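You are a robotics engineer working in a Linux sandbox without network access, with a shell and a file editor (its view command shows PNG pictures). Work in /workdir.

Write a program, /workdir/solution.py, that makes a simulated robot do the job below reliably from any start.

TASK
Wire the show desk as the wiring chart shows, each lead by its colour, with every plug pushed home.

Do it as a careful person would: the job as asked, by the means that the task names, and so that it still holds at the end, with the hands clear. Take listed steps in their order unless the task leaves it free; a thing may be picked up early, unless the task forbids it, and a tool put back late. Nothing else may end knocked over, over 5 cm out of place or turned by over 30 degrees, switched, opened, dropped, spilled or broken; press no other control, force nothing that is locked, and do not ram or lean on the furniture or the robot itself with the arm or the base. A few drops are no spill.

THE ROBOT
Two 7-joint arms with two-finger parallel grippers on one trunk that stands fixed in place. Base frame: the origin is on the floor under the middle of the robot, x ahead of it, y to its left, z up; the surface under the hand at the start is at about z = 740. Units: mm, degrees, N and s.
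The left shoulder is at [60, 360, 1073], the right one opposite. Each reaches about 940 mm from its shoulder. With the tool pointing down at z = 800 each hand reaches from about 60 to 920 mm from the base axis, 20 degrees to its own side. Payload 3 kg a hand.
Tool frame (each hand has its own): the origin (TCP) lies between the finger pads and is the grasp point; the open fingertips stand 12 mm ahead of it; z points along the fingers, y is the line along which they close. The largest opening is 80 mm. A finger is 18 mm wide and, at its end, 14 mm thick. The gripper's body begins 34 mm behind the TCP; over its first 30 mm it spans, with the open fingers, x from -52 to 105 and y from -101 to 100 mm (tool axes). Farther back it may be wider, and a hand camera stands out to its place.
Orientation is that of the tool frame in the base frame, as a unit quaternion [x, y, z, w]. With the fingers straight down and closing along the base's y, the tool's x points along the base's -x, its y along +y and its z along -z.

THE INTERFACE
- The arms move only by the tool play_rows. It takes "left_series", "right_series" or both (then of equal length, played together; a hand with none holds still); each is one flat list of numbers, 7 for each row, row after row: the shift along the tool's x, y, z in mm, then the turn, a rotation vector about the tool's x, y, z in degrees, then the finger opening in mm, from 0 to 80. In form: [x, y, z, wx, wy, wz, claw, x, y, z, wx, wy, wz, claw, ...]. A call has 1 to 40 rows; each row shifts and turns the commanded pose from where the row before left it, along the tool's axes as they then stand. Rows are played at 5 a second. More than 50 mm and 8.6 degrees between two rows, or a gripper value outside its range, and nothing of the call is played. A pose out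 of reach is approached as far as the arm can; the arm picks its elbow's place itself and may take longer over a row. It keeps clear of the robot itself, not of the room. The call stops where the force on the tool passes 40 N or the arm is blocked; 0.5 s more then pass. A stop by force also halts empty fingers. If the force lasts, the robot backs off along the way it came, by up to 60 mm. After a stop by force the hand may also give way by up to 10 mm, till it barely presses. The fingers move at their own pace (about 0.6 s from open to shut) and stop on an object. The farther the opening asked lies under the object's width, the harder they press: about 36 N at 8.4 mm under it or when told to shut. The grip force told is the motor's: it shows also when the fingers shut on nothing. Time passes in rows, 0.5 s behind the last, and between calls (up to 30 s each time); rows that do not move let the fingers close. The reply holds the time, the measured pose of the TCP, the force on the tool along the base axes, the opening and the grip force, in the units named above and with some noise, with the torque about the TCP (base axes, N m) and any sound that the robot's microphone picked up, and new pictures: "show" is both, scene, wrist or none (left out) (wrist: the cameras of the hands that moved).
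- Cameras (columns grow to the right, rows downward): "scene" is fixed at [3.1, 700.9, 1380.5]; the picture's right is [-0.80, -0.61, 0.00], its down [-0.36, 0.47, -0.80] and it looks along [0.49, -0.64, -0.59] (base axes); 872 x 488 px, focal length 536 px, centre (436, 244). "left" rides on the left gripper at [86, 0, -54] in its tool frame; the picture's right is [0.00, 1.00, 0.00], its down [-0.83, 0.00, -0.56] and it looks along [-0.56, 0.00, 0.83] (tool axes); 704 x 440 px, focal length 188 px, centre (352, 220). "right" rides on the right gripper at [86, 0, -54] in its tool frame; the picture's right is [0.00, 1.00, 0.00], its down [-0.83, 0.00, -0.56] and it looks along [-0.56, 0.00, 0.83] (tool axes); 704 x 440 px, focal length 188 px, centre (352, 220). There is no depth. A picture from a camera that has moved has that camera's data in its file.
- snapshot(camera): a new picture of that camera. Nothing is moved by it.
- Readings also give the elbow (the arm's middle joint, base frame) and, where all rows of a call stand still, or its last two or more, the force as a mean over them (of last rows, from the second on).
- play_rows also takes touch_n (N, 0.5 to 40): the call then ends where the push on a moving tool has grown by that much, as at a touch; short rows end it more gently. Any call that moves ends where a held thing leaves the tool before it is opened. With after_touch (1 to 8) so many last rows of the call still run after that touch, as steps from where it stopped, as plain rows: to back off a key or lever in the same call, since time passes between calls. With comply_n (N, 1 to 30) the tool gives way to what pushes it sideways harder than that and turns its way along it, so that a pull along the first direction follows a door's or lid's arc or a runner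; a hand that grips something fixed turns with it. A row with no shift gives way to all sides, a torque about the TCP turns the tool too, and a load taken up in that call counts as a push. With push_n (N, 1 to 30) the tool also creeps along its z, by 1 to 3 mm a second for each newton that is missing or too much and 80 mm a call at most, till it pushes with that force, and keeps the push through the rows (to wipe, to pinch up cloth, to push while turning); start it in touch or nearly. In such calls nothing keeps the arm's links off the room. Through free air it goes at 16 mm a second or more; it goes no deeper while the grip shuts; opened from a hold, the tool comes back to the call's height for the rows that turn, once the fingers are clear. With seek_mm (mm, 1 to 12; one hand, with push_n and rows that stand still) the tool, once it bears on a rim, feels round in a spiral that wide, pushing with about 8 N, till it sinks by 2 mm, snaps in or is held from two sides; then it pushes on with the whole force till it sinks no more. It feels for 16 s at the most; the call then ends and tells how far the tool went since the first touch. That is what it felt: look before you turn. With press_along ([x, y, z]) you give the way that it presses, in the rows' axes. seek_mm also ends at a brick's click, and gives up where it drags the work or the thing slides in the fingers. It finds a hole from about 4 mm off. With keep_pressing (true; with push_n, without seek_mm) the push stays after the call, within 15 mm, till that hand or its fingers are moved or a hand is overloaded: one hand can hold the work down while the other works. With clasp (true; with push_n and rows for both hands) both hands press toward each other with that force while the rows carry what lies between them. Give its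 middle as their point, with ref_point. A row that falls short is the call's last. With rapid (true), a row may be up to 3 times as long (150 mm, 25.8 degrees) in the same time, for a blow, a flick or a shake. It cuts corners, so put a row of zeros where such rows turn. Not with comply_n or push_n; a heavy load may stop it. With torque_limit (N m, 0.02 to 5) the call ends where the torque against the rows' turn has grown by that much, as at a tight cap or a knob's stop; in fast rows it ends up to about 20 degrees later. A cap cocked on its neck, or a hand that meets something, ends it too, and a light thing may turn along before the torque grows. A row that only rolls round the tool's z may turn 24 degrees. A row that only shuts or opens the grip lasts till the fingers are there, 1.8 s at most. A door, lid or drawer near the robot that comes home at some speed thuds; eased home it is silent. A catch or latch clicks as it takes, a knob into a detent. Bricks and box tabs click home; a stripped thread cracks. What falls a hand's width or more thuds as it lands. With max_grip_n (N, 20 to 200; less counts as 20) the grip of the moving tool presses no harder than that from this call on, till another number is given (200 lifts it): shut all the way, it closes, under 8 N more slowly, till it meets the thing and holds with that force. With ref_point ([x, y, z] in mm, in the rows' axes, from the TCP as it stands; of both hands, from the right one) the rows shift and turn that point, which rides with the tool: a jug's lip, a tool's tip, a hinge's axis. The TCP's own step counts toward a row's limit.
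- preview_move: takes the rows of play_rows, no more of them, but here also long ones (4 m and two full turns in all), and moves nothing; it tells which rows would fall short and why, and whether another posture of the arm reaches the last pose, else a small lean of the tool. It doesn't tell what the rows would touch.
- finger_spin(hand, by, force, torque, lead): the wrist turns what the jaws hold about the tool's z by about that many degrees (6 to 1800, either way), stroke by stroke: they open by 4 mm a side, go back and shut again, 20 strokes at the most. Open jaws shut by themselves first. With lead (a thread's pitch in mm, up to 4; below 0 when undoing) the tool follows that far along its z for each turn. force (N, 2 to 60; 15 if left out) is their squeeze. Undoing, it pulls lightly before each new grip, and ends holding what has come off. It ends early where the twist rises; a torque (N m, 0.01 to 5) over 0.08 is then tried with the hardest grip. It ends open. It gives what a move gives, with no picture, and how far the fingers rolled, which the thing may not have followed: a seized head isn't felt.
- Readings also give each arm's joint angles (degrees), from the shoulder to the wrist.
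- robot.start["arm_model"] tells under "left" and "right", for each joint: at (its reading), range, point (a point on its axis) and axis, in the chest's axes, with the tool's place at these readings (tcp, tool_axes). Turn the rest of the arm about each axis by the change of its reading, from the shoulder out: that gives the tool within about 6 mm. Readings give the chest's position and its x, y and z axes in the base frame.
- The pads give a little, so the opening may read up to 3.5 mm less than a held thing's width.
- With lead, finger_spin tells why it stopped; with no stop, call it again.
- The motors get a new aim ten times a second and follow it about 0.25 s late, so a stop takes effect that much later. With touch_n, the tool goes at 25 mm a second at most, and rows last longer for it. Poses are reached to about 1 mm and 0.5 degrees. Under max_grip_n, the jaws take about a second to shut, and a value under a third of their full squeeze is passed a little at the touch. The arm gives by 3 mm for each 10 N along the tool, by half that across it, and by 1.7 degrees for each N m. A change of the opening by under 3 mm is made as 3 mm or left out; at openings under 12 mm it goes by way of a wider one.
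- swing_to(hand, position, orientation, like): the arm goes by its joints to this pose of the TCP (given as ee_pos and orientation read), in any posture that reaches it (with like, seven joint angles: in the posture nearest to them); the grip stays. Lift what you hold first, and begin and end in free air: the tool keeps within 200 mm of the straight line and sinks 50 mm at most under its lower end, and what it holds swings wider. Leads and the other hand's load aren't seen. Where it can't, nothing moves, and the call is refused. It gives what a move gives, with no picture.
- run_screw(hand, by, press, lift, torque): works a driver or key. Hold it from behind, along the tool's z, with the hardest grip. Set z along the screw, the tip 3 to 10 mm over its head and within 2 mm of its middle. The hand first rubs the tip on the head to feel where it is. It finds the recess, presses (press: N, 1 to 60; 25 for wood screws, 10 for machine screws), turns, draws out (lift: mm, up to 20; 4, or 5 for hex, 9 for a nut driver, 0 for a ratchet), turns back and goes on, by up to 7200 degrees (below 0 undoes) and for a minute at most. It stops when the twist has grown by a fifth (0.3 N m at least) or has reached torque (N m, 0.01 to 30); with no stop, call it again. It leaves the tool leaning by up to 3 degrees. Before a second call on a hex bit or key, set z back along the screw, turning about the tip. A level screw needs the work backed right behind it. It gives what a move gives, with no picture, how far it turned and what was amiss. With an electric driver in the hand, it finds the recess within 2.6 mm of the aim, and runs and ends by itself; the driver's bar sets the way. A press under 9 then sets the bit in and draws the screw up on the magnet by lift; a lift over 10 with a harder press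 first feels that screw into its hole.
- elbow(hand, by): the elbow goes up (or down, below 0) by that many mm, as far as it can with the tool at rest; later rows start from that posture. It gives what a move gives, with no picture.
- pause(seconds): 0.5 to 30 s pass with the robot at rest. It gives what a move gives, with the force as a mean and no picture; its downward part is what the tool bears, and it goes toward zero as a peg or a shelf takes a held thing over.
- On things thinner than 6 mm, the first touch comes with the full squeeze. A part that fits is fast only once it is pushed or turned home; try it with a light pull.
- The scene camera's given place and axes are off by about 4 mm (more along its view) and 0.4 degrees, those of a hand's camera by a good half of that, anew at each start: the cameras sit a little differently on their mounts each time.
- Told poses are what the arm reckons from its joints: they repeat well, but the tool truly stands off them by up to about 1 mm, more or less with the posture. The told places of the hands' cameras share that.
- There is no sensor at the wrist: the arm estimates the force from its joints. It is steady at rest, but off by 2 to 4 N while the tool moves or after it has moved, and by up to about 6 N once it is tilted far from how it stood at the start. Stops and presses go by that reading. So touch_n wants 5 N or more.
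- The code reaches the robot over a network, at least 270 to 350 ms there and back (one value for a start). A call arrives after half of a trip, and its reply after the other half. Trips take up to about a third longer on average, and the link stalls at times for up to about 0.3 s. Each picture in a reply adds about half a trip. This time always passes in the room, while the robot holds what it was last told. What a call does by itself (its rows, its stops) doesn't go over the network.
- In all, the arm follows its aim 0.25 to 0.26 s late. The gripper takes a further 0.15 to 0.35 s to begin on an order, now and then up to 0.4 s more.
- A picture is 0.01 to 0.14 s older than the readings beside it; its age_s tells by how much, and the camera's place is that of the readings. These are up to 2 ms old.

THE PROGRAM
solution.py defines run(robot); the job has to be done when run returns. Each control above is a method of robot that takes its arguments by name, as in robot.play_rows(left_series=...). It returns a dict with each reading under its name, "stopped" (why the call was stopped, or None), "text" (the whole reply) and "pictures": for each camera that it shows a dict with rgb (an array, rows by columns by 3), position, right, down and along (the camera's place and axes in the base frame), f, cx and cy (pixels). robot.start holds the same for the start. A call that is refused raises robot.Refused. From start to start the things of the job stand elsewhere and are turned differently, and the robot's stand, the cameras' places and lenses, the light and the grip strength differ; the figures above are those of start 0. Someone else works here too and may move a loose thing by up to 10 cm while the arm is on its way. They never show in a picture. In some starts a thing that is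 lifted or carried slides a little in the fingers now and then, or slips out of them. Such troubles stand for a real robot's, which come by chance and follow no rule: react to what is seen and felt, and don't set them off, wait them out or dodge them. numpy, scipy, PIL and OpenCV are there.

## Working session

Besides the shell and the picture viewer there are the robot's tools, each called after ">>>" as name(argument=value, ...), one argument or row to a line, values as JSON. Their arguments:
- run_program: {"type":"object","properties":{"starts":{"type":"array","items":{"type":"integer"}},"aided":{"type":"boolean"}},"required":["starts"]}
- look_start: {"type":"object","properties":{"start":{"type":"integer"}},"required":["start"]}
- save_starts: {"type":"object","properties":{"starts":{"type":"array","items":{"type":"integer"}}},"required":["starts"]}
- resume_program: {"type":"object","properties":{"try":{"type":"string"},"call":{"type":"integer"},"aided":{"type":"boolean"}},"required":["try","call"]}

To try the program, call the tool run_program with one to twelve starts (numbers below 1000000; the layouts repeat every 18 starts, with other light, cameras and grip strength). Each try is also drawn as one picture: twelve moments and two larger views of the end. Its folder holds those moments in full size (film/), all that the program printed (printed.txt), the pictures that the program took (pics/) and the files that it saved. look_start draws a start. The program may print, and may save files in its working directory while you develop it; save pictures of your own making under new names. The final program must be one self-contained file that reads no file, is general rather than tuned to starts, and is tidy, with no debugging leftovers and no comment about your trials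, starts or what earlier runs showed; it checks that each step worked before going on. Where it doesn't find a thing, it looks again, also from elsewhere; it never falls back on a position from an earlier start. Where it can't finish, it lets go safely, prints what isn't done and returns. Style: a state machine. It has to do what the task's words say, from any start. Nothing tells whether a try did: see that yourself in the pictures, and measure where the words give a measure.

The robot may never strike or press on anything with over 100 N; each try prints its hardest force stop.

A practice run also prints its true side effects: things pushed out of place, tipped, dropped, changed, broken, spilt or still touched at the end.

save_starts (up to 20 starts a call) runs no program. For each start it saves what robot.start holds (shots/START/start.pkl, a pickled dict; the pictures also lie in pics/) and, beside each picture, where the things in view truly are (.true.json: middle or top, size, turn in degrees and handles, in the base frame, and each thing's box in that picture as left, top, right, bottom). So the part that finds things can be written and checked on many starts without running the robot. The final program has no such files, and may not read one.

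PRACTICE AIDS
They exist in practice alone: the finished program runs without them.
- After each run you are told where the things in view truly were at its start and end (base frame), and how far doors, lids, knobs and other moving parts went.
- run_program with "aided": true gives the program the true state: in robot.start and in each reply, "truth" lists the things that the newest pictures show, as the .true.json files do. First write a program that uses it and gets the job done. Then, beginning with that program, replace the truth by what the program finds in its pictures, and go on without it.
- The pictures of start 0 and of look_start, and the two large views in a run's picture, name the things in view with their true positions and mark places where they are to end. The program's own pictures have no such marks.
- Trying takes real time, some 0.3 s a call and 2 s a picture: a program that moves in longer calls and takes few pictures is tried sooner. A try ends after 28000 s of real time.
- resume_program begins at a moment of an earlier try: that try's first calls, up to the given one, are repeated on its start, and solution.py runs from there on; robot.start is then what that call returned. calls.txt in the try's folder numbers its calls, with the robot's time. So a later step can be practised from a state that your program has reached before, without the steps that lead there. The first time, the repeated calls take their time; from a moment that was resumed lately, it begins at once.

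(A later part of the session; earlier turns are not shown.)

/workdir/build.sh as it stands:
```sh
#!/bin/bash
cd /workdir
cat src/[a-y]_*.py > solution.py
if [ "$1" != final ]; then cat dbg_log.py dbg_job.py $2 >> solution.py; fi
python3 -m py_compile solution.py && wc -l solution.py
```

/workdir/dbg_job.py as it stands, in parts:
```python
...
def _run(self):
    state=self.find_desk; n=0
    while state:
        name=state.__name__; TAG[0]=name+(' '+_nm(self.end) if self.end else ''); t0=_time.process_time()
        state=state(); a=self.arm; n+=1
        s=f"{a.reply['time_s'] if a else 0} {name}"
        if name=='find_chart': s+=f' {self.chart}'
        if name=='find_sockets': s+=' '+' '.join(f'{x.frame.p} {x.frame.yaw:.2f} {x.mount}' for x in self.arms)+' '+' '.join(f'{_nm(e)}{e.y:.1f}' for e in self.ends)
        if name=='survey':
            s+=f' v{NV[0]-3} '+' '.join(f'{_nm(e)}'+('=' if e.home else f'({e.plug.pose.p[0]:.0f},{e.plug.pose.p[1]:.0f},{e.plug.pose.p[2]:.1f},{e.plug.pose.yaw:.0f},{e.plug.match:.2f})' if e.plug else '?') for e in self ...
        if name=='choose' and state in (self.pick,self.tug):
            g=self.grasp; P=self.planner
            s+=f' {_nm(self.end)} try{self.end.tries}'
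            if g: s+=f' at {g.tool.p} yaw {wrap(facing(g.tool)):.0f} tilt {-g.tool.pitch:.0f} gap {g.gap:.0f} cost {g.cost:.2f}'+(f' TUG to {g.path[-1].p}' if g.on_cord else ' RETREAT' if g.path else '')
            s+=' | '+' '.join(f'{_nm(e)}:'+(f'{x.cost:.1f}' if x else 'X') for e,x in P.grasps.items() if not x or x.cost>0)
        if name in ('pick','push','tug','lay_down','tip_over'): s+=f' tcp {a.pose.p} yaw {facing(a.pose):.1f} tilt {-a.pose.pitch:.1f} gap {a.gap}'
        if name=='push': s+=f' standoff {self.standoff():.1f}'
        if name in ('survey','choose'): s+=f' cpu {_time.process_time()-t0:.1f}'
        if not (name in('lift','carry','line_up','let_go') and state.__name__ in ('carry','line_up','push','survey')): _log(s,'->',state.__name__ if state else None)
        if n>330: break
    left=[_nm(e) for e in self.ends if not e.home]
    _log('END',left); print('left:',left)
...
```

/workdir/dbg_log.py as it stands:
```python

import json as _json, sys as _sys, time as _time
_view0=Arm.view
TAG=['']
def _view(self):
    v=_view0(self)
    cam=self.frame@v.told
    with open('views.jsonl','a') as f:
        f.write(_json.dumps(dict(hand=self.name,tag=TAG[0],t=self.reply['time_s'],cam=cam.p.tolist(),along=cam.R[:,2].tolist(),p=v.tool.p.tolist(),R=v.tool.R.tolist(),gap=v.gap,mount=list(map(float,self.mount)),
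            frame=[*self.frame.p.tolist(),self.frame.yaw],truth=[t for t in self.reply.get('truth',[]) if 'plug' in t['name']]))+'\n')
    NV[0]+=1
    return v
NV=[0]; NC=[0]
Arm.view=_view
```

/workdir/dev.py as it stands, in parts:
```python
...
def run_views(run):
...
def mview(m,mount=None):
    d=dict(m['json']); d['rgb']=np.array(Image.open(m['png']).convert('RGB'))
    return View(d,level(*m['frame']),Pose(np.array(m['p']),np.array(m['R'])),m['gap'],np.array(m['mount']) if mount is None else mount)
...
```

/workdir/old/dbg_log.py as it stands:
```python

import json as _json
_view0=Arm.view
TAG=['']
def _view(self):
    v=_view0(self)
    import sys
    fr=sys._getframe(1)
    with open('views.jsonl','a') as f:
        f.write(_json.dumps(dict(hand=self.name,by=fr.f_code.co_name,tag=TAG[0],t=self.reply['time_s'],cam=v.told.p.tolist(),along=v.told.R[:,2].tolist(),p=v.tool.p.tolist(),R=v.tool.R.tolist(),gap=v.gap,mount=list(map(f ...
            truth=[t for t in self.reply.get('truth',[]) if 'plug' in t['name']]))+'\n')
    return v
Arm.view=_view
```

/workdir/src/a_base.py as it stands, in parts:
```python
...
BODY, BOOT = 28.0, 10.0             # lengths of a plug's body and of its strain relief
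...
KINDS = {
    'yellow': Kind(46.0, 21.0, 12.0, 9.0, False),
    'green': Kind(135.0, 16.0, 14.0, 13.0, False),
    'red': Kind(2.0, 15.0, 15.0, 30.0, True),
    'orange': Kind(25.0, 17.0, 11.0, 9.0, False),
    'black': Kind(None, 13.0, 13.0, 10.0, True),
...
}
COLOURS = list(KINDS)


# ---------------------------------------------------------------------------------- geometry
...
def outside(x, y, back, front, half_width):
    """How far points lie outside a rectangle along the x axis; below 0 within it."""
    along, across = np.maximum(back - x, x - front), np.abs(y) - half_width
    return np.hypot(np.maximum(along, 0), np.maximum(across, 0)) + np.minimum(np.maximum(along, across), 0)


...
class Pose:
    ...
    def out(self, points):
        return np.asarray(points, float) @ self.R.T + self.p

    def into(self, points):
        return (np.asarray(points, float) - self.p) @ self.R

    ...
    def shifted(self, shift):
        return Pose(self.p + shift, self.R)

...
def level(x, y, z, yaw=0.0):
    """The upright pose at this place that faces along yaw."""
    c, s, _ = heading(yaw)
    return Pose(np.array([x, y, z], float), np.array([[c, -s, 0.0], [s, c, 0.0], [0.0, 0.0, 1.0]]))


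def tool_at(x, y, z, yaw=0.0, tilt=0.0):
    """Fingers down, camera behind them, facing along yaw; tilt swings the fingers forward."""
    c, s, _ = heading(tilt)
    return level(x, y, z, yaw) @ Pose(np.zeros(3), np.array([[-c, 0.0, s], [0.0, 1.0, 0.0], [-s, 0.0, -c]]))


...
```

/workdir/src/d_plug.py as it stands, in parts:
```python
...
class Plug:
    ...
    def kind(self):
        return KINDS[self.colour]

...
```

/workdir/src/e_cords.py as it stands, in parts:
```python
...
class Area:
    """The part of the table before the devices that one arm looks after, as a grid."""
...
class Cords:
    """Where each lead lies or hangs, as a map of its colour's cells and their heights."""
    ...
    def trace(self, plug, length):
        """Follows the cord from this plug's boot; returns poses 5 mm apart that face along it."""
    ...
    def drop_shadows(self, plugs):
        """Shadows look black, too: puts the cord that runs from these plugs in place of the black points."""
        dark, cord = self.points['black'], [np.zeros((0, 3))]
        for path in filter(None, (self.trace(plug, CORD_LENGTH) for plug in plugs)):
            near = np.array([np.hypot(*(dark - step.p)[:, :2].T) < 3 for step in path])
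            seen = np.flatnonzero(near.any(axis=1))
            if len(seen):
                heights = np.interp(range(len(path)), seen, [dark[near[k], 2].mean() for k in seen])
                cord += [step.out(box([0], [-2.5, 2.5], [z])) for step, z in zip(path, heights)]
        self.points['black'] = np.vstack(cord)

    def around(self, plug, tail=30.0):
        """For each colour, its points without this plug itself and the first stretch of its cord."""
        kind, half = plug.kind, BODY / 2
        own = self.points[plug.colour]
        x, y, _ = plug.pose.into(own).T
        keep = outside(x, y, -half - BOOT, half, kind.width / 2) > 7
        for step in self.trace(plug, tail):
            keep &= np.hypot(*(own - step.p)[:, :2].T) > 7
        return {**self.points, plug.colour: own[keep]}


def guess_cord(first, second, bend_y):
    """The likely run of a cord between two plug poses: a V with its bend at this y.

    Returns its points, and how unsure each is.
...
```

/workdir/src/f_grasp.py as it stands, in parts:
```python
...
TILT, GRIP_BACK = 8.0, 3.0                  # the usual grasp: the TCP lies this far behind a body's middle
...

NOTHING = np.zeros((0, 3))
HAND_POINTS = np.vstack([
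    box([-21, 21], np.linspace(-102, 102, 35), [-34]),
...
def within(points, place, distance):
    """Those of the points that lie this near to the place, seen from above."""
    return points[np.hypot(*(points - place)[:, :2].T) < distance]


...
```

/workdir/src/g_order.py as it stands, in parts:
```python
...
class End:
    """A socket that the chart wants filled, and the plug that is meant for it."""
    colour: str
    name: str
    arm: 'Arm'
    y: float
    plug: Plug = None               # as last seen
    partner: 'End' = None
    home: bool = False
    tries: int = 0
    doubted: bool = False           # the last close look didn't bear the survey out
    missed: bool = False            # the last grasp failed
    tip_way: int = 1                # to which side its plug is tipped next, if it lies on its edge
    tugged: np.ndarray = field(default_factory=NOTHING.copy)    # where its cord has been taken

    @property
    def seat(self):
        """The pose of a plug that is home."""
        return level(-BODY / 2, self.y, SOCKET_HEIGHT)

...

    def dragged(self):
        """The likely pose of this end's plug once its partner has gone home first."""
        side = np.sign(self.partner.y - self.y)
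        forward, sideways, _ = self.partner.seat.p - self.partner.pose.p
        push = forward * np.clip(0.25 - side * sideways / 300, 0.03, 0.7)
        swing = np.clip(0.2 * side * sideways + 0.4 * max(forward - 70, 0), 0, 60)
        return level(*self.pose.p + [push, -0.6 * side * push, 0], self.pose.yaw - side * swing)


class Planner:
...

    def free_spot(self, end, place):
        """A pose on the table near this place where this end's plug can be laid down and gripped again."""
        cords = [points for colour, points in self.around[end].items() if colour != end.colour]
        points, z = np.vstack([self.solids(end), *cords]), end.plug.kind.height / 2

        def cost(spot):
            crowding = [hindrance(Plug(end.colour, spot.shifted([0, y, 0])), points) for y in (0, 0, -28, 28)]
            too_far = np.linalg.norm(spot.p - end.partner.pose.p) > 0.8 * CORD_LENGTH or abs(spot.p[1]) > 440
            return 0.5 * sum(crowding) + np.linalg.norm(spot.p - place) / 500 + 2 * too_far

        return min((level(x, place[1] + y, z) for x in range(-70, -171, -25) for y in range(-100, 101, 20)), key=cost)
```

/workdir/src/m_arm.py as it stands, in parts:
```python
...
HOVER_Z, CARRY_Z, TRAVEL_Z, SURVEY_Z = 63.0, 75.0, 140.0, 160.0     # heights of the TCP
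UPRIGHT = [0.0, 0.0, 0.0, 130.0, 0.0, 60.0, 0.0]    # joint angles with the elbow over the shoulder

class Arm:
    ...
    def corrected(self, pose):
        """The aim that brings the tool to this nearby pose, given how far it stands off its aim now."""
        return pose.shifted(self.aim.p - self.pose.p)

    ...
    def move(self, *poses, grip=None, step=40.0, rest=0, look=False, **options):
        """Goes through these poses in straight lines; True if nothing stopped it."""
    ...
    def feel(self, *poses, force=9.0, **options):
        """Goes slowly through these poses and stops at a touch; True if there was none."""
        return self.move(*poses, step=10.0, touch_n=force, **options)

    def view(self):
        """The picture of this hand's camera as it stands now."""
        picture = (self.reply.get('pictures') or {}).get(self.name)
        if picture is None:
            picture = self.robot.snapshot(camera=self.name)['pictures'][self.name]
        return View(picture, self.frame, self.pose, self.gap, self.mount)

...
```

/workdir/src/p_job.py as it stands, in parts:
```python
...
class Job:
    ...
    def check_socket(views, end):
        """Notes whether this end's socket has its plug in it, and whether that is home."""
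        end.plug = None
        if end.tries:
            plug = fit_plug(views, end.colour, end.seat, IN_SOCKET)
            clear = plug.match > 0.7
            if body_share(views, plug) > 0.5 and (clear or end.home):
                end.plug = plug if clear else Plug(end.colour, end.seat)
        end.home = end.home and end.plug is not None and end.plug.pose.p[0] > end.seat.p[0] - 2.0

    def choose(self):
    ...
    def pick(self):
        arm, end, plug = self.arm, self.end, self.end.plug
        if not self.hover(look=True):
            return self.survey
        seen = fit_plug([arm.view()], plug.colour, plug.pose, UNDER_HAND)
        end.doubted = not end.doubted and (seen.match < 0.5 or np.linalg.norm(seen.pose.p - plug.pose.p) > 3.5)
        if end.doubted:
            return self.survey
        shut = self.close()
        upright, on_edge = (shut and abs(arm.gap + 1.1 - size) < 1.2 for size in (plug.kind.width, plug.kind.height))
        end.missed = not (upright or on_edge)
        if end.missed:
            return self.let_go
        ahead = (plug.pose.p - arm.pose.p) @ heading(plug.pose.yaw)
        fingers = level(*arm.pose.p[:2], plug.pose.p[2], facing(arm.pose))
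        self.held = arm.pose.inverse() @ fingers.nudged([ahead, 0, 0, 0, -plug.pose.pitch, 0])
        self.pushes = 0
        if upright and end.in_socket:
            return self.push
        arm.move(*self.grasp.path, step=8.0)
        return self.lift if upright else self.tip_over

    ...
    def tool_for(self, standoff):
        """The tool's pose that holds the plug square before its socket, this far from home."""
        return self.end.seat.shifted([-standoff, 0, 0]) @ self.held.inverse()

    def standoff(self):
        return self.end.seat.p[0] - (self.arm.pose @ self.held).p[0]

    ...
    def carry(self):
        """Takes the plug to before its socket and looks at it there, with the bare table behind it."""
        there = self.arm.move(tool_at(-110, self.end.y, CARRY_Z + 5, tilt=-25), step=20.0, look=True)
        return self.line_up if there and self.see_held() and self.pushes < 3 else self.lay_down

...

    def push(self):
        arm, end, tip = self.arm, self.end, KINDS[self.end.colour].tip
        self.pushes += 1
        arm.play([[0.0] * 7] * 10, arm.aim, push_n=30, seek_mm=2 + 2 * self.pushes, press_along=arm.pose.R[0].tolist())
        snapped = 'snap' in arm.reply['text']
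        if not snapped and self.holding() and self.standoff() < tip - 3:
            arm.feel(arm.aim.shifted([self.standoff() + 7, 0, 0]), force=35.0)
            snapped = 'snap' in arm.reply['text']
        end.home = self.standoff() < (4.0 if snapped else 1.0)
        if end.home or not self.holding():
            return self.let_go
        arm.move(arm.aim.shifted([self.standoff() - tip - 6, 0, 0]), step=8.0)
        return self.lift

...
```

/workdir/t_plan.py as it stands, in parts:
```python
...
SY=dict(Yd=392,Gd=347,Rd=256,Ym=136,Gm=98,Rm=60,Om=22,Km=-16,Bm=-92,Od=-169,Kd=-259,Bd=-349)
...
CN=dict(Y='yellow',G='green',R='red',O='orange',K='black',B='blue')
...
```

```bash
cd /workdir && python3 - <<'E'
def sub(f,a,b):
    s=open(f).read(); assert s.count(a)==1,(f,a,s.count(a)); open(f,'w').write(s.replace(a,b))
sub('src/e_cords.py',"""        x, y, _ = plug.pose.into(own).T
        keep = outside(x, y, -half - BOOT, half, kind.width / 2) > 7
        for step in self.trace(plug, tail):
            keep &= np.hypot(*(own - step.p)[:, :2].T) > 7
        return {**self.points, plug.colour: own[keep]}
""","""        x, y, _ = plug.pose.into(own).T
        margin = outside(x, y, -half - BOOT, half, kind.width / 2)
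        keep = margin > 7
        for step in self.trace(plug, tail):
            keep &= np.hypot(*(own - step.p)[:, :2].T) > 7
        # Its own cord doesn't show on the plug, but where it comes up to both sides it lies across it.
        sides = [own[keep & (margin < 14) & (x > -half - BOOT) & (way * y > 0)] for way in (-1, 1)]
        across = np.linspace(*(side.mean(axis=0) for side in sides), 20) if min(map(len, sides)) > 5 else NOTHING
        return {**self.points, plug.colour: np.vstack([own[keep], across * [1, 1, 0] + [0, 0, plug.pose.p[2] + 8]])}
""")
sub('src/f_grasp.py',"NOTHING = np.zeros((0, 3))\n","")
sub('src/a_base.py',"COLOURS = list(KINDS)\n","COLOURS = list(KINDS)\nNOTHING = np.zeros((0, 3))          # no points\n")
sub('src/e_cords.py',"self.points['black'], [np.zeros((0, 3))]","self.points['black'], [NOTHING]")
sub('src/g_order.py',"""    home: bool = False
""","""    home: bool = False
    pushed_to: Pose = None          # its plug's pose as first seen after the last push
""")
sub('src/g_order.py',"""    def dragged(self):
""","""    def has_shifted(self):
        \"\"\"Whether the plug stands out of its socket or askew, or has moved since it was pushed.\"\"\"
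        self.pushed_to = self.pushed_to or self.pose
        return any(pose.p[0] - self.pose.p[0] > depth or abs(pose.yaw - self.pose.yaw) > angle
                   for pose, depth, angle in ((self.seat, 1.6, 5.0), (self.pushed_to, 0.7, 2.8)))

    def dragged(self):
""")
sub('src/g_order.py',"""    def free_spot(self, end, place):
""","""    def under_a_cord(self, end):
        \"\"\"Whether a lead that is plugged in runs close behind this end's plug.\"\"\"
        return any(len(within(self.around[end][other.colour], end.pose.out([-70, 0, 0]), 60))
                   for other in self.ends if other.home and other.colour != end.colour)

    def free_spot(self, end, place):
""")
sub('src/p_job.py',"""        end.home = end.home and end.plug is not None and end.plug.pose.p[0] > end.seat.p[0] - 2.0
""","""        end.home = end.home and end.plug is not None and not (end.plug.match and end.has_shifted())
""")
sub('src/p_job.py',"""        if upright and end.in_socket:
            return self.push
""","""        if upright and end.in_socket:
            return self.square_up
""")
sub('src/p_job.py',"""        there = self.arm.move(tool_at(-110, self.end.y, CARRY_Z + 5, tilt=-25), step=20.0, look=True)
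        return""","""        arm, end, there = self.arm, self.end, True
        if self.planner.under_a_cord(end):
            # Close along the panels that cord slides off behind, where it would else be drawn taut.
            there = arm.feel(*(tool_at(-55, y, CARRY_Z + 5, tilt=TILT) for y in (arm.aim.p[1], end.y)), force=13.0)
        there = there and arm.move(tool_at(-110, end.y, CARRY_Z + 5, tilt=-25), step=20.0, look=True)
        return""")
sub('src/p_job.py',"""    def push(self):
        arm, end, tip = self.arm, self.end, KINDS[self.end.colour].tip
        self.pushes += 1
""","""    def square_up(self):
        \"\"\"Sets a plug straight that is partly in its socket.\"\"\"
        self.arm.feel(self.arm.corrected(self.tool_for(max(self.standoff(), 0.0) + 0.3)), force=15.0)
        return self.push

    def push(self):
        arm, end, tip = self.arm, self.end, KINDS[self.end.colour].tip
        self.pushes += 1
        end.pushed_to = None
""")
sub('src/p_job.py',"""        end.home = self.standoff() < (4.0 if snapped else 1.0)
""","""        end.home = self.standoff() < (4.0 if snapped else 1.0)
        arm.give_way()
""")
sub('src/m_arm.py',"""    def view(self):
""","""    def give_way(self):
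        \"\"\"Takes the strain out of the arm, which would else spring forward when it lets go.\"\"\"
        force = np.array(self.reply[self.name + '_force']) @ self.frame.R
        if np.linalg.norm(force) > 8:
            self.move(self.aim.shifted(GIVE * force))
            self.aim = self.pose

    def view(self):
""")
sub('src/m_arm.py',"UPRIGHT = [","GIVE = 0.3                                      # mm for each N on the tool\nUPRIGHT = [")
sub('dbg_job.py',"('pick','push','tug','lay_down','tip_over')","('pick','push','tug','lay_down','tip_over','square_up')")
sub('dbg_job.py',"' RETREAT' if g.path else '')","' RETREAT' if g.path else '')+(' UNDER' if P.under_a_cord(self.end) else '')")
E
./build.sh; cat > t_cross.py <<'E'
from t_plan import *
import glob
for run in sorted(glob.glob('runs/'+sys.argv[1]+'_*'))[int(sys.argv[2])::2]:
    run=run[5:]; V=run_views(run); log=open(f'runs/{run}/log.txt').read()
    for i,rest in re.findall(r'survey v(\d+) (.*)',log):
        i=int(i); L=re.findall(r'([A-Z][md])\((.*?)\)',rest.split('|')[0])
        if not L or len(L)==6: continue
        C=Cords([mview(m) for m in V[i:i+3]],Area(1 if V[i]['hand']=='left' else -1))
        P={n:Plug(CN[n[0]],level(*map(float,v.split(',')[:4]))) for n,v in L}
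        K=[p for n,p in P.items() if n[0]=='K']+[Plug('black',level(-14,SY[n],32)) for n in('Km','Kd') if n+'=' in rest]
        C.drop_shadows(K)
        for n,p in P.items():
            a=C.around(p)[p.colour]
            if len(a) and np.isclose(a[-1,2],p.pose.p[2]+8): print(run,i,n,flush=True)
E
(python3 t_cross.py 015 0 & python3 t_cross.py 015 1; wait)
```

```text
1565 solution.py
015_start22 43 Gm
015_start31 23 Ym
015_start30 82 Bm
```

```bash
cd /workdir && python3 t_plan.py 015_start22:43 015_start31:23 015_start30:82 015_start30:59 | cut -c1-200
```

```text
015_start22:43 Gm:1.00/X 0.0s
  tug Gm (array([-187.1,  329.1,   14.3]), array([-265.9,  315.3,   21.3]), -13, -13, 8, np.float64(1.14)) 0.7s
015_start31:23 Ym:0.98/0.0 Rd:2.15/0.0 Rm:2.39/0.0 Gm:3.04/0.6 Gd:4.17/X 0.0s
  tug Gd (array([-195.2,  353.5,   14.3]), array([-152.8,  252. ,   21.3]), -147, -75, 8, np.float64(3.9)) 0.6s
015_start30:82 Bm:1.00/X 0.0s
  tug Bm (array([-106.1, -258. ,   14.3]), array([-192.1, -189.4,   21.3]), 63, 118, 8, np.float64(3.4)) 0.7s
015_start30:59 Od:1.20/0.0 Kd:2.37/0.0 Bd:2.54/0.0 Bm:2.61/0.0 Km:3.00/X 0.0s
  tug Km (array([-238.9,    4.3,   14.3]), array([-269.7,  151.1,   21.3]), -1, -54, 8, np.float64(1.59)) 0.7s
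```

View /workdir/v/a.png

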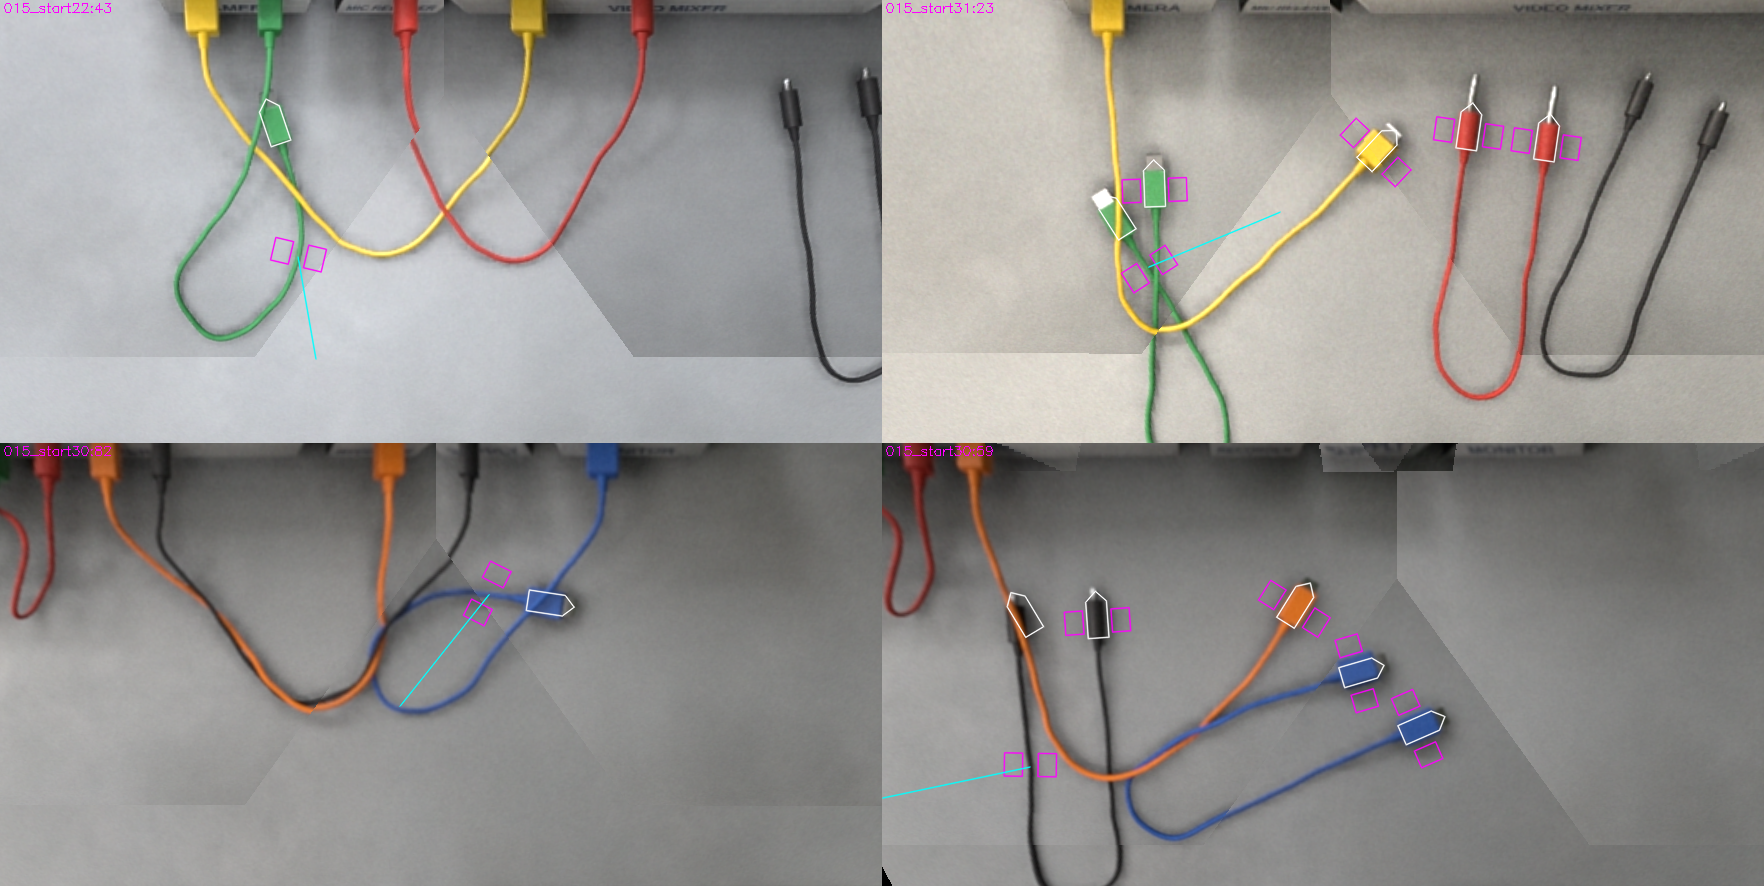

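```bash
cd /workdir && ./build.sh && cp -r src old/src_017 && cat > summ.sh <<'E'
#!/bin/bash
# per-run event counts and odd lines
for r in runs/$1_*; do
 echo "== ${r#runs/} $(tail -2 $r/log.txt | head -1 | cut -d' ' -f1)s tugs=$(grep -c ' tug tcp' $r/log.txt) under=$(grep -c UNDER $r/log.txt) retreat=$(grep -c RETREAT $r/log.txt) tip=$(grep -c 'tip_over tcp' $r/log.txt) repush=$(grep -c 'square_up tcp' $r/log.txt) lay=$(grep -c 'lay_down tcp' $r/log.txt) missed=$(grep -c 'pick tcp.*let_go' $r/log.txt) doubt=$(grep -c 'pick tcp.*survey' $r/log.txt) search=$(grep -c 'survey v.*-> survey' $r/log.txt) $(tail -1 $r/log.txt)"
 grep '!' $r/log.txt | grep -v -e 'heard: snap' | sed -E -e 's/stopped in row [0-9]+ \((left|right) hand\)//' -e 's/the force on the tool changed by as much as was asked.*/TOUCH/' -e 's/ +/ /g' | cut -c1-130
done
E
chmod +x summ.sh
```

```text
1565 solution.py
```

>>> run_program(
  starts=[36,44,45,47,50,53,51,52,48,43,41,42],
  aided=true,
)

```text
start 36: the program ran to its end; ended at 711 s after 304 calls; force stops 0; side effects: none; picture: runs/017_start36/film.png
truly, at the start (base frame, mm): yellow lead middle [346.0, 232.0, 743.0]; yellow plug middle [472.0, 252.0, 746.0], turned -95.0 degrees; yellow plug middle [467.0, 192.0, 746.0], turned -95.0 degrees; green lead middle [334.0, 414.0, 743.0]; green plug middle [464.0, 411.0, 747.0], turned -105.0 degrees; green plug middle [449.0, 353.0, 747.0], turned -105.0 degrees; red lead middle [343.0, 100.0, 743.0]; red plug middle [473.0, 115.0, 747.0], turned -97.0 degrees; red plug middle [467.0, 55.0, 747.0], turned -97.0 degrees; orange lead middle [263.0, -58.0, 743.0]; orange plug middle [392.0, -38.0, 745.0], turned -94.0 degrees; orange plug middle [382.0, -99.0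, 746.0], turned -96.0 degrees; black lead middle [374.0, -117.0, 743.0]; black plug middle [500.0, -100.0, 746.0], turned -97.0 degrees; black plug middle [497.0, -160.0, 746.0], turned -96.0 degrees; blue lead middle [337.0, -372.0, 743.0]
truly, at the end (base frame, mm): yellow lead middle [426.0, 262.0, 755.0]; yellow plug middle [530.0, 397.0, 772.0], turned -89.0 degrees; yellow plug middle [530.0, 140.0, 772.0], turned -91.0 degrees; green lead middle [423.0, 236.0, 757.0]; green plug middle [532.0, 351.0, 772.0], turned -90.0 degrees; green plug middle [532.0, 102.0, 772.0], turned -90.0 degrees; red lead middle [424.0, 162.0, 755.0]; red plug middle [541.0, 260.0, 772.0], turned -90.0 degrees; red plug middle [541.0, 64.0, 772.0], turned -90.0 degrees; orange lead middle [415.0, -67.0, 755.0]; orange plug middle [530.0, 26.0, 772.0], turned -90.0 degrees; orange plug middle [530.0, -165.0, 772.0], turned -90.0 degrees; black lead middle [422.0, -135.0, 754.0]; black plug middle [531.0, -12.0, 772.0], turned -90.0 degrees; black plug middle [531.0, -255.0, 772.0], turned -90.0 degrees; blue lead middle [423.0, -215.0, 758.0]
left: []

start 44: the program ran to its end; ended at 839 s after 348 calls; force stops 0; side effects: none; picture: runs/017_start44/film.png
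truly, at the start (base frame, mm): yellow lead middle [375.0, 98.0, 743.0]; yellow plug middle [501.0, 122.0, 746.0], turned -93.0 degrees; yellow plug middle [498.0, 62.0, 746.0], turned -93.0 degrees; green lead middle [361.0, 310.0, 743.0]; green plug middle [488.0, 280.0, 747.0], turned -117.0 degrees; green plug middle [461.0, 226.0, 747.0], turned -117.0 degrees; red lead middle [373.0, -41.0, 743.0]; red plug middle [495.0, 6.0, 747.0], turned -82.0 degrees; red plug middle [503.0, -53.0, 747.0], turned -82.0 degrees; orange lead middle [319.0, -161.0, 743.0]; orange plug middle [445.0, -139.0, 745.0], turned -94.0 degrees; orange plug middle [441.0, -199.0, 745.0], turned -94.0 degrees; black lead middle [431.0, -169.0, 744.0]; black plug middle [552.0, -129.0, 746.0], turned -88.0 degrees; black plug middle [554.0, -190.0, 746.0], turned -88.0 degrees; blue lead middle [368.0, -326.0, 743.0]
truly, at the end (base frame, mm): yellow lead middle [475.0, 169.0, 756.0]; yellow plug middle [580.0, 297.0, 772.0], turned -90.0 degrees; yellow plug middle [580.0, 40.0, 772.0], turned -90.0 degrees; green lead middle [481.0, 133.0, 754.0]; green plug middle [582.0, 251.0, 772.0], turned -90.0 degrees; green plug middle [582.0, 2.0, 772.0], turned -91.0 degrees; red lead middle [473.0, 65.0, 756.0]; red plug middle [591.0, 160.0, 772.0], turned -90.0 degrees; red plug middle [591.0, -36.0, 772.0], turned -90.0 degrees; orange lead middle [466.0, -172.0, 753.0]; orange plug middle [580.0, -74.0, 772.0], turned -89.0 degrees; orange plug middle [580.0, -265.0, 772.0], turned -91.0 degrees; black lead middle [471.0, -234.0, 755.0]; black plug middle [581.0, -112.0, 772.0], turned -90.0 degrees; black plug middle [581.0, -355.0, 772.0], turned -91.0 degrees; blue lead middle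 [474.0, -315.0, 756.0]
left: []

start 45: the program ran to its end; ended at 908 s after 367 calls; force stops 0; side effects: none; picture: runs/017_start45/film.png
truly, at the start (base frame, mm): yellow lead middle [396.0, 242.0, 743.0]; yellow plug middle [517.0, 282.0, 746.0], turned -85.0 degrees; yellow plug middle [522.0, 222.0, 746.0], turned -85.0 degrees; green lead middle [389.0, 365.0, 743.0]; green plug middle [518.0, 383.0, 747.0], turned -95.0 degrees; green plug middle [512.0, 323.0, 747.0], turned -95.0 degrees; red lead middle [456.0, 119.0, 743.0]; red plug middle [584.0, 148.0, 747.0], turned -91.0 degrees; red plug middle [583.0, 88.0, 747.0], turned -90.0 degrees; orange lead middle [382.0, -75.0, 743.0]; orange plug middle [507.0, -49.0, 745.0], turned -92.0 degrees; orange plug middle [505.0, -109.0, 745.0], turned -92.0 degrees; black lead middle [468.0, 2.0, 743.0]; black plug middle [595.0, 4.0, 746.0], turned -100.0 degrees; black plug middle [585.0, -55.0, 746.0], turned -100.0 degrees; blue lead middle [420.0, -260.0, 743.0]
truly, at the end (base frame, mm): yellow lead middle [526.0, 309.0, 753.0]; yellow plug middle [630.0, 447.0, 772.0], turned -89.0 degrees; yellow plug middle [630.0, 190.0, 772.0], turned -90.0 degrees; green lead middle [525.0, 281.0, 756.0]; green plug middle [632.0, 401.0, 772.0], turned -90.0 degrees; green plug middle [632.0, 152.0, 772.0], turned -91.0 degrees; red lead middle [528.0, 197.0, 755.0]; red plug middle [641.0, 310.0, 772.0], turned -90.0 degrees; red plug middle [641.0, 114.0, 772.0], turned -90.0 degrees; orange lead middle [520.0, -30.0, 754.0]; orange plug middle [630.0, 76.0, 772.0], turned -90.0 degrees; orange plug middle [631.0, -115.0, 772.0], turned -90.0 degrees; black lead middle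 [524.0, -70.0, 753.0]; black plug middle [631.0, 38.0, 772.0], turned -90.0 degrees; black plug middle [629.0, -204.0, 772.0], turned -91.0 degrees; blue lead middle [524.0, -166.0, 756.0]
left: []

start 47: the program ran to its end; ended at 1231 s after 526 calls; force stops 0; side effects: none; picture: runs/017_start47/film.png
truly, at the start (base frame, mm): yellow lead middle [318.0, 252.0, 743.0]; yellow plug middle [441.0, 216.0, 746.0], turned -120.0 degrees; yellow plug middle [411.0, 164.0, 746.0], turned -120.0 degrees; green lead middle [345.0, 355.0, 743.0]; green plug middle [468.0, 397.0, 747.0], turned -85.0 degrees; green plug middle [474.0, 337.0, 747.0], turned -84.0 degrees; red lead middle [340.0, 58.0, 743.0]; red plug middle [468.0, 86.0, 747.0], turned -91.0 degrees; red plug middle [467.0, 26.0, 747.0], turned -91.0 degrees; orange lead middle [355.0, -142.0, 743.0]; orange plug middle [482.0, -152.0, 745.0], turned -107.0 degrees; orange plug middle [464.0, -209.0, 745.0], turned -109.0 degrees; black lead middle [298.0, -92.0, 744.0]; black plug middle [410.0, -22.0, 746.0], turned -66.0 degrees; black plug middle [414.0, -62.0, 746.0], turned -68.0 degrees; blue lead middle [320.0, -254.0, 743.0]
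truly, at the end (base frame, mm): yellow lead middle [430.0, 263.0, 756.0]; yellow plug middle [530.0, 396.0, 772.0], turned -87.0 degrees; yellow plug middle [530.0, 140.0, 772.0], turned -90.0 degrees; green lead middle [424.0, 230.0, 753.0]; green plug middle [532.0, 352.0, 772.0], turned -91.0 degrees; green plug middle [532.0, 102.0, 772.0], turned -90.0 degrees; red lead middle [423.0, 165.0, 756.0]; red plug middle [541.0, 260.0, 772.0], turned -90.0 degrees; red plug middle [541.0, 64.0, 772.0], turned -90.0 degrees; orange lead middle [444.0, -65.0, 754.0]; orange plug middle [530.0, -164.0, 772.0], turned -91.0 degrees; orange plug middle [530.0, 26.0, 772.0], turned -89.0 degrees; black lead middle [423.0, -136.0, 755.0]; black plug middle [531.0, -12.0, 772.0], turned -90.0 degrees; black plug middle [531.0, -255.0, 772.0], turned -90.0 degrees; blue lead middle [424.0, -215.0, 756.0]
left: []

start 50: the program ran to its end; ended at 1087 s after 452 calls; force stops 0; side effects: none; picture: runs/017_start50/film.png
truly, at the start (base frame, mm): yellow lead middle [483.0, -16.0, 744.0]; yellow plug middle [561.0, 85.0, 746.0], turned -53.0 degrees; yellow plug middle [598.0, 38.0, 746.0], turned -51.0 degrees; green lead middle [424.0, 160.0, 743.0]; green plug middle [548.0, 201.0, 747.0], turned -85.0 degrees; green plug middle [553.0, 141.0, 747.0], turned -85.0 degrees; red lead middle [429.0, -48.0, 745.0]; red plug middle [560.0, -25.0, 747.0], turned -91.0 degrees; red plug middle [554.0, -85.0, 747.0], turned -98.0 degrees; orange lead middle [427.0, -335.0, 743.0]; orange plug middle [553.0, -312.0, 745.0], turned -93.0 degrees; orange plug middle [550.0, -372.0, 745.0], turned -93.0 degrees; black lead middle [418.0, -190.0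, 743.0]; black plug middle [541.0, -152.0, 746.0], turned -86.0 degrees; black plug middle [545.0, -212.0, 746.0], turned -86.0 degrees; blue lead middle [349.0, -347.0, 743.0]
truly, at the end (base frame, mm): yellow lead middle [527.0, 111.0, 754.0]; yellow plug middle [630.0, 247.0, 772.0], turned -89.0 degrees; yellow plug middle [630.0, -10.0, 772.0], turned -90.0 degrees; green lead middle [529.0, 78.0, 752.0]; green plug middle [632.0, 201.0, 772.0], turned -90.0 degrees; green plug middle [632.0, -48.0, 772.0], turned -91.0 degrees; red lead middle [523.0, 16.0, 756.0]; red plug middle [641.0, 110.0, 772.0], turned -90.0 degrees; red plug middle [641.0, -86.0, 772.0], turned -90.0 degrees; orange lead middle [520.0, -226.0, 760.0]; orange plug middle [630.0, -124.0, 771.0], turned -90.0 degrees; orange plug middle [630.0, -315.0, 772.0], turned -90.0 degrees; black lead middle [525.0, -273.0, 756.0]; black plug middle [631.0, -162.0, 772.0], turned -90.0 degrees; black plug middle [630.0, -405.0, 772.0], turned -91.0 degrees; blue lead middle [524.0, -365.0, 756.0]
left: []

start 53: the program ran to its end; ended at 842 s after 351 calls; force stops 0; side effects: none; picture: runs/017_start53/film.png
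truly, at the start (base frame, mm): yellow lead middle [294.0, 192.0, 744.0]; yellow plug middle [415.0, 150.0, 746.0], turned -123.0 degrees; yellow plug middle [383.0, 100.0, 746.0], turned -123.0 degrees; green lead middle [352.0, 262.0, 743.0]; green plug middle [467.0, 327.0, 747.0], turned -72.0 degrees; green plug middle [481.0, 269.0, 747.0], turned -73.0 degrees; red lead middle [359.0, 48.0, 743.0]; red plug middle [480.0, 104.0, 747.0], turned -86.0 degrees; red plug middle [484.0, 44.0, 747.0], turned -86.0 degrees; orange lead middle [358.0, -197.0, 743.0]; orange plug middle [485.0, -212.0, 745.0], turned -110.0 degrees; orange plug middle [464.0, -268.0, 745.0], turned -110.0 degrees; black lead middle [348.0, -101.0, 743.0]; black plug middle [471.0, -66.0, 746.0], turned -88.0 degrees; black plug middle [473.0, -126.0, 746.0], turned -88.0 degrees; blue lead middle [339.0, -409.0, 743.0]
truly, at the end (base frame, mm): yellow lead middle [425.0, 210.0, 755.0]; yellow plug middle [530.0, 347.0, 771.0], turned -89.0 degrees; yellow plug middle [530.0, 90.0, 772.0], turned -90.0 degrees; green lead middle [424.0, 185.0, 756.0]; green plug middle [532.0, 301.0, 772.0], turned -91.0 degrees; green plug middle [532.0, 53.0, 772.0], turned -91.0 degrees; red lead middle [427.0, 106.0, 754.0]; red plug middle [541.0, 210.0, 772.0], turned -90.0 degrees; red plug middle [541.0, 14.0, 772.0], turned -90.0 degrees; orange lead middle [415.0, -120.0, 754.0]; orange plug middle [530.0, -24.0, 772.0], turned -90.0 degrees; orange plug middle [530.0, -214.0, 772.0], turned -91.0 degrees; black lead middle [423.0, -182.0, 754.0]; black plug middle [531.0, -62.0, 772.0], turned -90.0 degrees; black plug middle [531.0, -305.0, 772.0], turned -90.0 degrees; blue lead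 middle [424.0, -265.0, 756.0]
left: []

start 51: the program ran to its end; ended at 728 s after 315 calls; force stops 0; side effects: none; picture: runs/017_start51/film.png
truly, at the start (base frame, mm): yellow lead middle [428.0, 41.0, 745.0]; yellow plug middle [527.0, 123.0, 746.0], turned -65.0 degrees; yellow plug middle [553.0, 69.0, 746.0], turned -64.0 degrees; green lead middle [389.0, 245.0, 743.0]; green plug middle [518.0, 254.0, 747.0], turned -99.0 degrees; green plug middle [509.0, 194.0, 747.0], turned -99.0 degrees; red lead middle [444.0, -7.0, 743.0]; red plug middle [572.0, 24.0, 747.0], turned -89.0 degrees; red plug middle [572.0, -36.0, 747.0], turned -90.0 degrees; orange lead middle [419.0, -284.0, 743.0]; orange plug middle [542.0, -249.0, 745.0], turned -88.0 degrees; orange plug middle [544.0, -309.0, 745.0], turned -88.0 degrees; black lead middle [463.0, -116.0, 743.0]; black plug middle [590.0, -131.0, 746.0], turned -110.0 degrees; black plug middle [569.0, -188.0, 746.0], turned -110.0 degrees; blue lead middle [355.0, -409.0, 743.0]
truly, at the end (base frame, mm): yellow lead middle [526.0, 164.0, 754.0]; yellow plug middle [630.0, 297.0, 772.0], turned -90.0 degrees; yellow plug middle [630.0, 40.0, 772.0], turned -90.0 degrees; green lead middle [527.0, 140.0, 757.0]; green plug middle [632.0, 251.0, 772.0], turned -90.0 degrees; green plug middle [632.0, 2.0, 772.0], turned -90.0 degrees; red lead middle [524.0, 57.0, 755.0]; red plug middle [641.0, 160.0, 772.0], turned -90.0 degrees; red plug middle [641.0, -36.0, 772.0], turned -90.0 degrees; orange lead middle [517.0, -185.0, 754.0]; orange plug middle [630.0, -74.0, 772.0], turned -89.0 degrees; orange plug middle [630.0, -265.0, 772.0], turned -89.0 degrees; black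 lead middle [526.0, -222.0, 757.0]; black plug middle [631.0, -112.0, 772.0], turned -90.0 degrees; black plug middle [630.0, -354.0, 773.0], turned -91.0 degrees; blue lead middle [524.0, -315.0, 757.0]
left: []

start 52: the program ran to its end; ended at 786 s after 333 calls; force stops 0; side effects: none; picture: runs/017_start52/film.png
truly, at the start (base frame, mm): yellow lead middle [524.0, 116.0, 743.0]; yellow plug middle [630.0, 188.0, 746.0], turned -69.0 degrees; yellow plug middle [651.0, 132.0, 746.0], turned -69.0 degrees; green lead middle [442.0, 250.0, 743.0]; green plug middle [553.0, 318.0, 747.0], turned -72.0 degrees; green plug middle [572.0, 261.0, 747.0], turned -72.0 degrees; red lead middle [495.0, 29.0, 743.0]; red plug middle [616.0, 80.0, 747.0], turned -81.0 degrees; red plug middle [626.0, 21.0, 747.0], turned -81.0 degrees; orange lead middle [460.0, -178.0, 743.0]; orange plug middle [588.0, -189.0, 745.0], turned -109.0 degrees; orange plug middle [568.0, -246.0, 745.0], turned -108.0 degrees; black lead middle [506.0, -77.0, 743.0]; black plug middle [622.0, -23.0, 746.0], turned -79.0 degrees; black plug middle [634.0, -82.0, 746.0], turned -79.0 degrees; blue lead middle [469.0, -299.0, 743.0]
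truly, at the end (base frame, mm): yellow lead middle [576.0, 216.0, 754.0]; yellow plug middle [680.0, 347.0, 772.0], turned -89.0 degrees; yellow plug middle [680.0, 90.0, 772.0], turned -90.0 degrees; green lead middle [578.0, 191.0, 757.0]; green plug middle [682.0, 301.0, 772.0], turned -90.0 degrees; green plug middle [682.0, 52.0, 772.0], turned -90.0 degrees; red lead middle [574.0, 110.0, 754.0]; red plug middle [691.0, 210.0, 772.0], turned -90.0 degrees; red plug middle [691.0, 14.0, 772.0], turned -90.0 degrees; orange lead middle [569.0, -127.0, 755.0]; orange plug middle [680.0, -24.0, 772.0], turned -89.0 degrees; orange plug middle [681.0, -215.0, 772.0], turned -90.0 degrees; black lead middle [574.0, -174.0, 754.0]; black plug middle [681.0, -62.0, 772.0], turned -90.0 degrees; black plug middle [681.0, -305.0, 772.0], turned -90.0 degrees; blue lead middle [574.0, -265.0, 757.0]
left: []

start 48: the program ran to its end; ended at 1190 s after 508 calls; force stops 0; side effects: none; picture: runs/017_start48/film.png
truly, at the start (base frame, mm): yellow lead middle [410.0, 52.0, 743.0]; yellow plug middle [527.0, 103.0, 746.0], turned -80.0 degrees; yellow plug middle [537.0, 43.0, 746.0], turned -80.0 degrees; green lead middle [433.0, 205.0, 743.0]; green plug middle [561.0, 231.0, 747.0], turned -92.0 degrees; green plug middle [559.0, 171.0, 747.0], turned -92.0 degrees; red lead middle [512.0, -9.0, 743.0]; red plug middle [641.0, 16.0, 747.0], turned -93.0 degrees; red plug middle [638.0, -44.0, 747.0], turned -93.0 degrees; orange lead middle [408.0, -290.0, 743.0]; orange plug middle [513.0, -217.0, 745.0], turned -69.0 degrees; orange plug middle [535.0, -273.0, 745.0], turned -70.0 degrees; black lead middle [443.0, -123.0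, 743.0]; black plug middle [566.0, -85.0, 746.0], turned -86.0 degrees; black plug middle [569.0, -145.0, 746.0], turned -86.0 degrees; blue lead middle [401.0, -348.0, 743.0]
truly, at the end (base frame, mm): yellow lead middle [576.0, 164.0, 753.0]; yellow plug middle [680.0, 297.0, 772.0], turned -90.0 degrees; yellow plug middle [680.0, 40.0, 771.0], turned -89.0 degrees; green lead middle [578.0, 137.0, 757.0]; green plug middle [682.0, 251.0, 772.0], turned -90.0 degrees; green plug middle [682.0, 2.0, 772.0], turned -90.0 degrees; red lead middle [576.0, 54.0, 754.0]; red plug middle [691.0, 160.0, 772.0], turned -90.0 degrees; red plug middle [691.0, -36.0, 772.0], turned -90.0 degrees; orange lead middle [574.0, -160.0, 764.0]; orange plug middle [680.0, -74.0, 772.0], turned -89.0 degrees; orange plug middle [680.0, -265.0, 772.0], turned -89.0 degrees; black lead middle [570.0, -229.0, 767.0]; black plug middle [680.0, -113.0, 772.0], turned -88.0 degrees; black plug middle [681.0, -355.0, 772.0], turned -91.0 degrees; blue lead middle [588.0, -287.0, 755.0]
left: []

start 43: the program ran to its end; ended at 1293 s after 544 calls; force stops 1, the hardest at 40 N; side effects: none; picture: runs/017_start43/film.png
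truly, at the start (base frame, mm): yellow lead middle [353.0, 236.0, 744.0]; yellow plug middle [483.0, 223.0, 746.0], turned -103.0 degrees; yellow plug middle [460.0, 171.0, 746.0], turned -107.0 degrees; green lead middle [357.0, 303.0, 744.0]; green plug middle [462.0, 377.0, 747.0], turned -67.0 degrees; green plug middle [487.0, 322.0, 747.0], turned -70.0 degrees; red lead middle [343.0, 112.0, 745.0]; red plug middle [462.0, 148.0, 749.0], turned 115.0 degrees; red plug middle [466.0, 95.0, 747.0], turned 76.0 degrees; orange lead middle [388.0, -136.0, 743.0]; orange plug middle [516.0, -145.0, 745.0], turned -108.0 degrees; orange plug middle [497.0, -202.0, 745.0], turned -108.0 degrees; black lead middle [419.0, -1.0, 743.0]; black plug middle [547.0, -6.0, 746.0], turned -106.0 degrees; black plug middle [532.0, -64.0, 746.0], turned -106.0 degrees; blue lead middle [380.0, -232.0, 743.0]
truly, at the end (base frame, mm): yellow lead middle [488.0, 278.0, 760.0]; yellow plug middle [580.0, 398.0, 772.0], turned -92.0 degrees; yellow plug middle [580.0, 141.0, 772.0], turned -92.0 degrees; green lead middle [495.0, 211.0, 758.0]; green plug middle [582.0, 102.0, 772.0], turned -90.0 degrees; green plug middle [582.0, 351.0, 772.0], turned -90.0 degrees; red lead middle [490.0, 164.0, 758.0]; red plug middle [591.0, 260.0, 772.0], turned 90.0 degrees; red plug middle [591.0, 64.0, 772.0], turned 90.0 degrees; orange lead middle [465.0, -70.0, 754.0]; orange plug middle [580.0, 26.0, 772.0], turned -90.0 degrees; orange plug middle [581.0, -165.0, 772.0], turned -90.0 degrees; black lead middle [472.0, -133.0, 756.0]; black plug middle [581.0, -12.0, 772.0], turned -90.0 degrees; black plug middle [581.0, -255.0, 772.0], turned -90.0 degrees; blue lead middle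 [474.0, -215.0, 755.0]
left: []

start 41: the program ran to its end; ended at 979 s after 396 calls; force stops 0; side effects: none; picture: runs/017_start41/film.png
truly, at the start (base frame, mm): yellow lead middle [332.0, 117.0, 744.0]; yellow plug middle [440.0, 187.0, 746.0], turned -70.0 degrees; yellow plug middle [458.0, 131.0, 746.0], turned -75.0 degrees; green lead middle [422.0, 337.0, 743.0]; green plug middle [548.0, 367.0, 747.0], turned -90.0 degrees; green plug middle [548.0, 307.0, 747.0], turned -90.0 degrees; red lead middle [352.0, 69.0, 745.0]; red plug middle [481.0, 54.0, 747.0], turned -105.0 degrees; red plug middle [467.0, 9.0, 747.0], turned -105.0 degrees; orange lead middle [371.0, -157.0, 743.0]; orange plug middle [498.0, -168.0, 745.0], turned -108.0 degrees; orange plug middle [479.0, -225.0, 745.0], turned -108.0 degrees; black lead middle [371.0, -33.0, 743.0]; black plug middle [499.0, -44.0, 746.0], turned -109.0 degrees; black plug middle [479.0, -101.0, 746.0], turned -109.0 degrees; blue lead middle [409.0, -342.0, 743.0]
truly, at the end (base frame, mm): yellow lead middle [485.0, 214.0, 756.0]; yellow plug middle [580.0, 347.0, 772.0], turned -88.0 degrees; yellow plug middle [580.0, 90.0, 772.0], turned -90.0 degrees; green lead middle [474.0, 177.0, 753.0]; green plug middle [582.0, 301.0, 772.0], turned -90.0 degrees; green plug middle [582.0, 52.0, 772.0], turned -90.0 degrees; red lead middle [473.0, 115.0, 756.0]; red plug middle [591.0, 210.0, 772.0], turned -90.0 degrees; red plug middle [591.0, 14.0, 772.0], turned -90.0 degrees; orange lead middle [465.0, -121.0, 754.0]; orange plug middle [580.0, -24.0, 772.0], turned -90.0 degrees; orange plug middle [581.0, -215.0, 772.0], turned -90.0 degrees; black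 lead middle [472.0, -183.0, 756.0]; black plug middle [581.0, -62.0, 772.0], turned -90.0 degrees; black plug middle [581.0, -305.0, 772.0], turned -90.0 degrees; blue lead middle [474.0, -267.0, 755.0]
left: []

start 42: the program ran to its end; ended at 890 s after 381 calls; force stops 0; side effects: none; picture: runs/017_start42/film.png
truly, at the start (base frame, mm): yellow lead middle [463.0, 290.0, 743.0]; yellow plug middle [589.0, 315.0, 746.0], turned -93.0 degrees; yellow plug middle [586.0, 255.0, 746.0], turned -93.0 degrees; green lead middle [423.0, 429.0, 743.0]; green plug middle [553.0, 420.0, 747.0], turned -107.0 degrees; green plug middle [535.0, 363.0, 747.0], turned -107.0 degrees; red lead middle [466.0, 125.0, 743.0]; red plug middle [593.0, 155.0, 747.0], turned -90.0 degrees; red plug middle [594.0, 95.0, 747.0], turned -90.0 degrees; orange lead middle [385.0, -143.0, 744.0]; orange plug middle [504.0, -98.0, 746.0], turned -86.0 degrees; orange plug middle [514.0, -159.0, 745.0], turned -81.0 degrees; black lead middle [436.0, -75.0, 743.0]; black plug middle [537.0, 7.0, 746.0], turned -64.0 degrees; black plug middle [560.0, -49.0, 746.0], turned -64.0 degrees; blue lead middle [456.0, -278.0, 743.0]
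truly, at the end (base frame, mm): yellow lead middle [525.0, 310.0, 753.0]; yellow plug middle [630.0, 447.0, 772.0], turned -88.0 degrees; yellow plug middle [630.0, 190.0, 772.0], turned -90.0 degrees; green lead middle [527.0, 280.0, 757.0]; green plug middle [632.0, 401.0, 772.0], turned -90.0 degrees; green plug middle [632.0, 152.0, 772.0], turned -91.0 degrees; red lead middle [528.0, 198.0, 756.0]; red plug middle [641.0, 310.0, 772.0], turned -90.0 degrees; red plug middle [641.0, 114.0, 772.0], turned -90.0 degrees; orange lead middle [520.0, -27.0, 754.0]; orange plug middle [630.0, 76.0, 772.0], turned -88.0 degrees; orange plug middle [630.0, -115.0, 772.0], turned -91.0 degrees; black lead middle [523.0, -75.0, 754.0]; black plug middle [631.0, 38.0, 772.0], turned -90.0 degrees; black plug middle [631.0, -205.0, 772.0], turned -90.0 degrees; blue lead middle [524.0, -167.0, 757.0]
left: []
```

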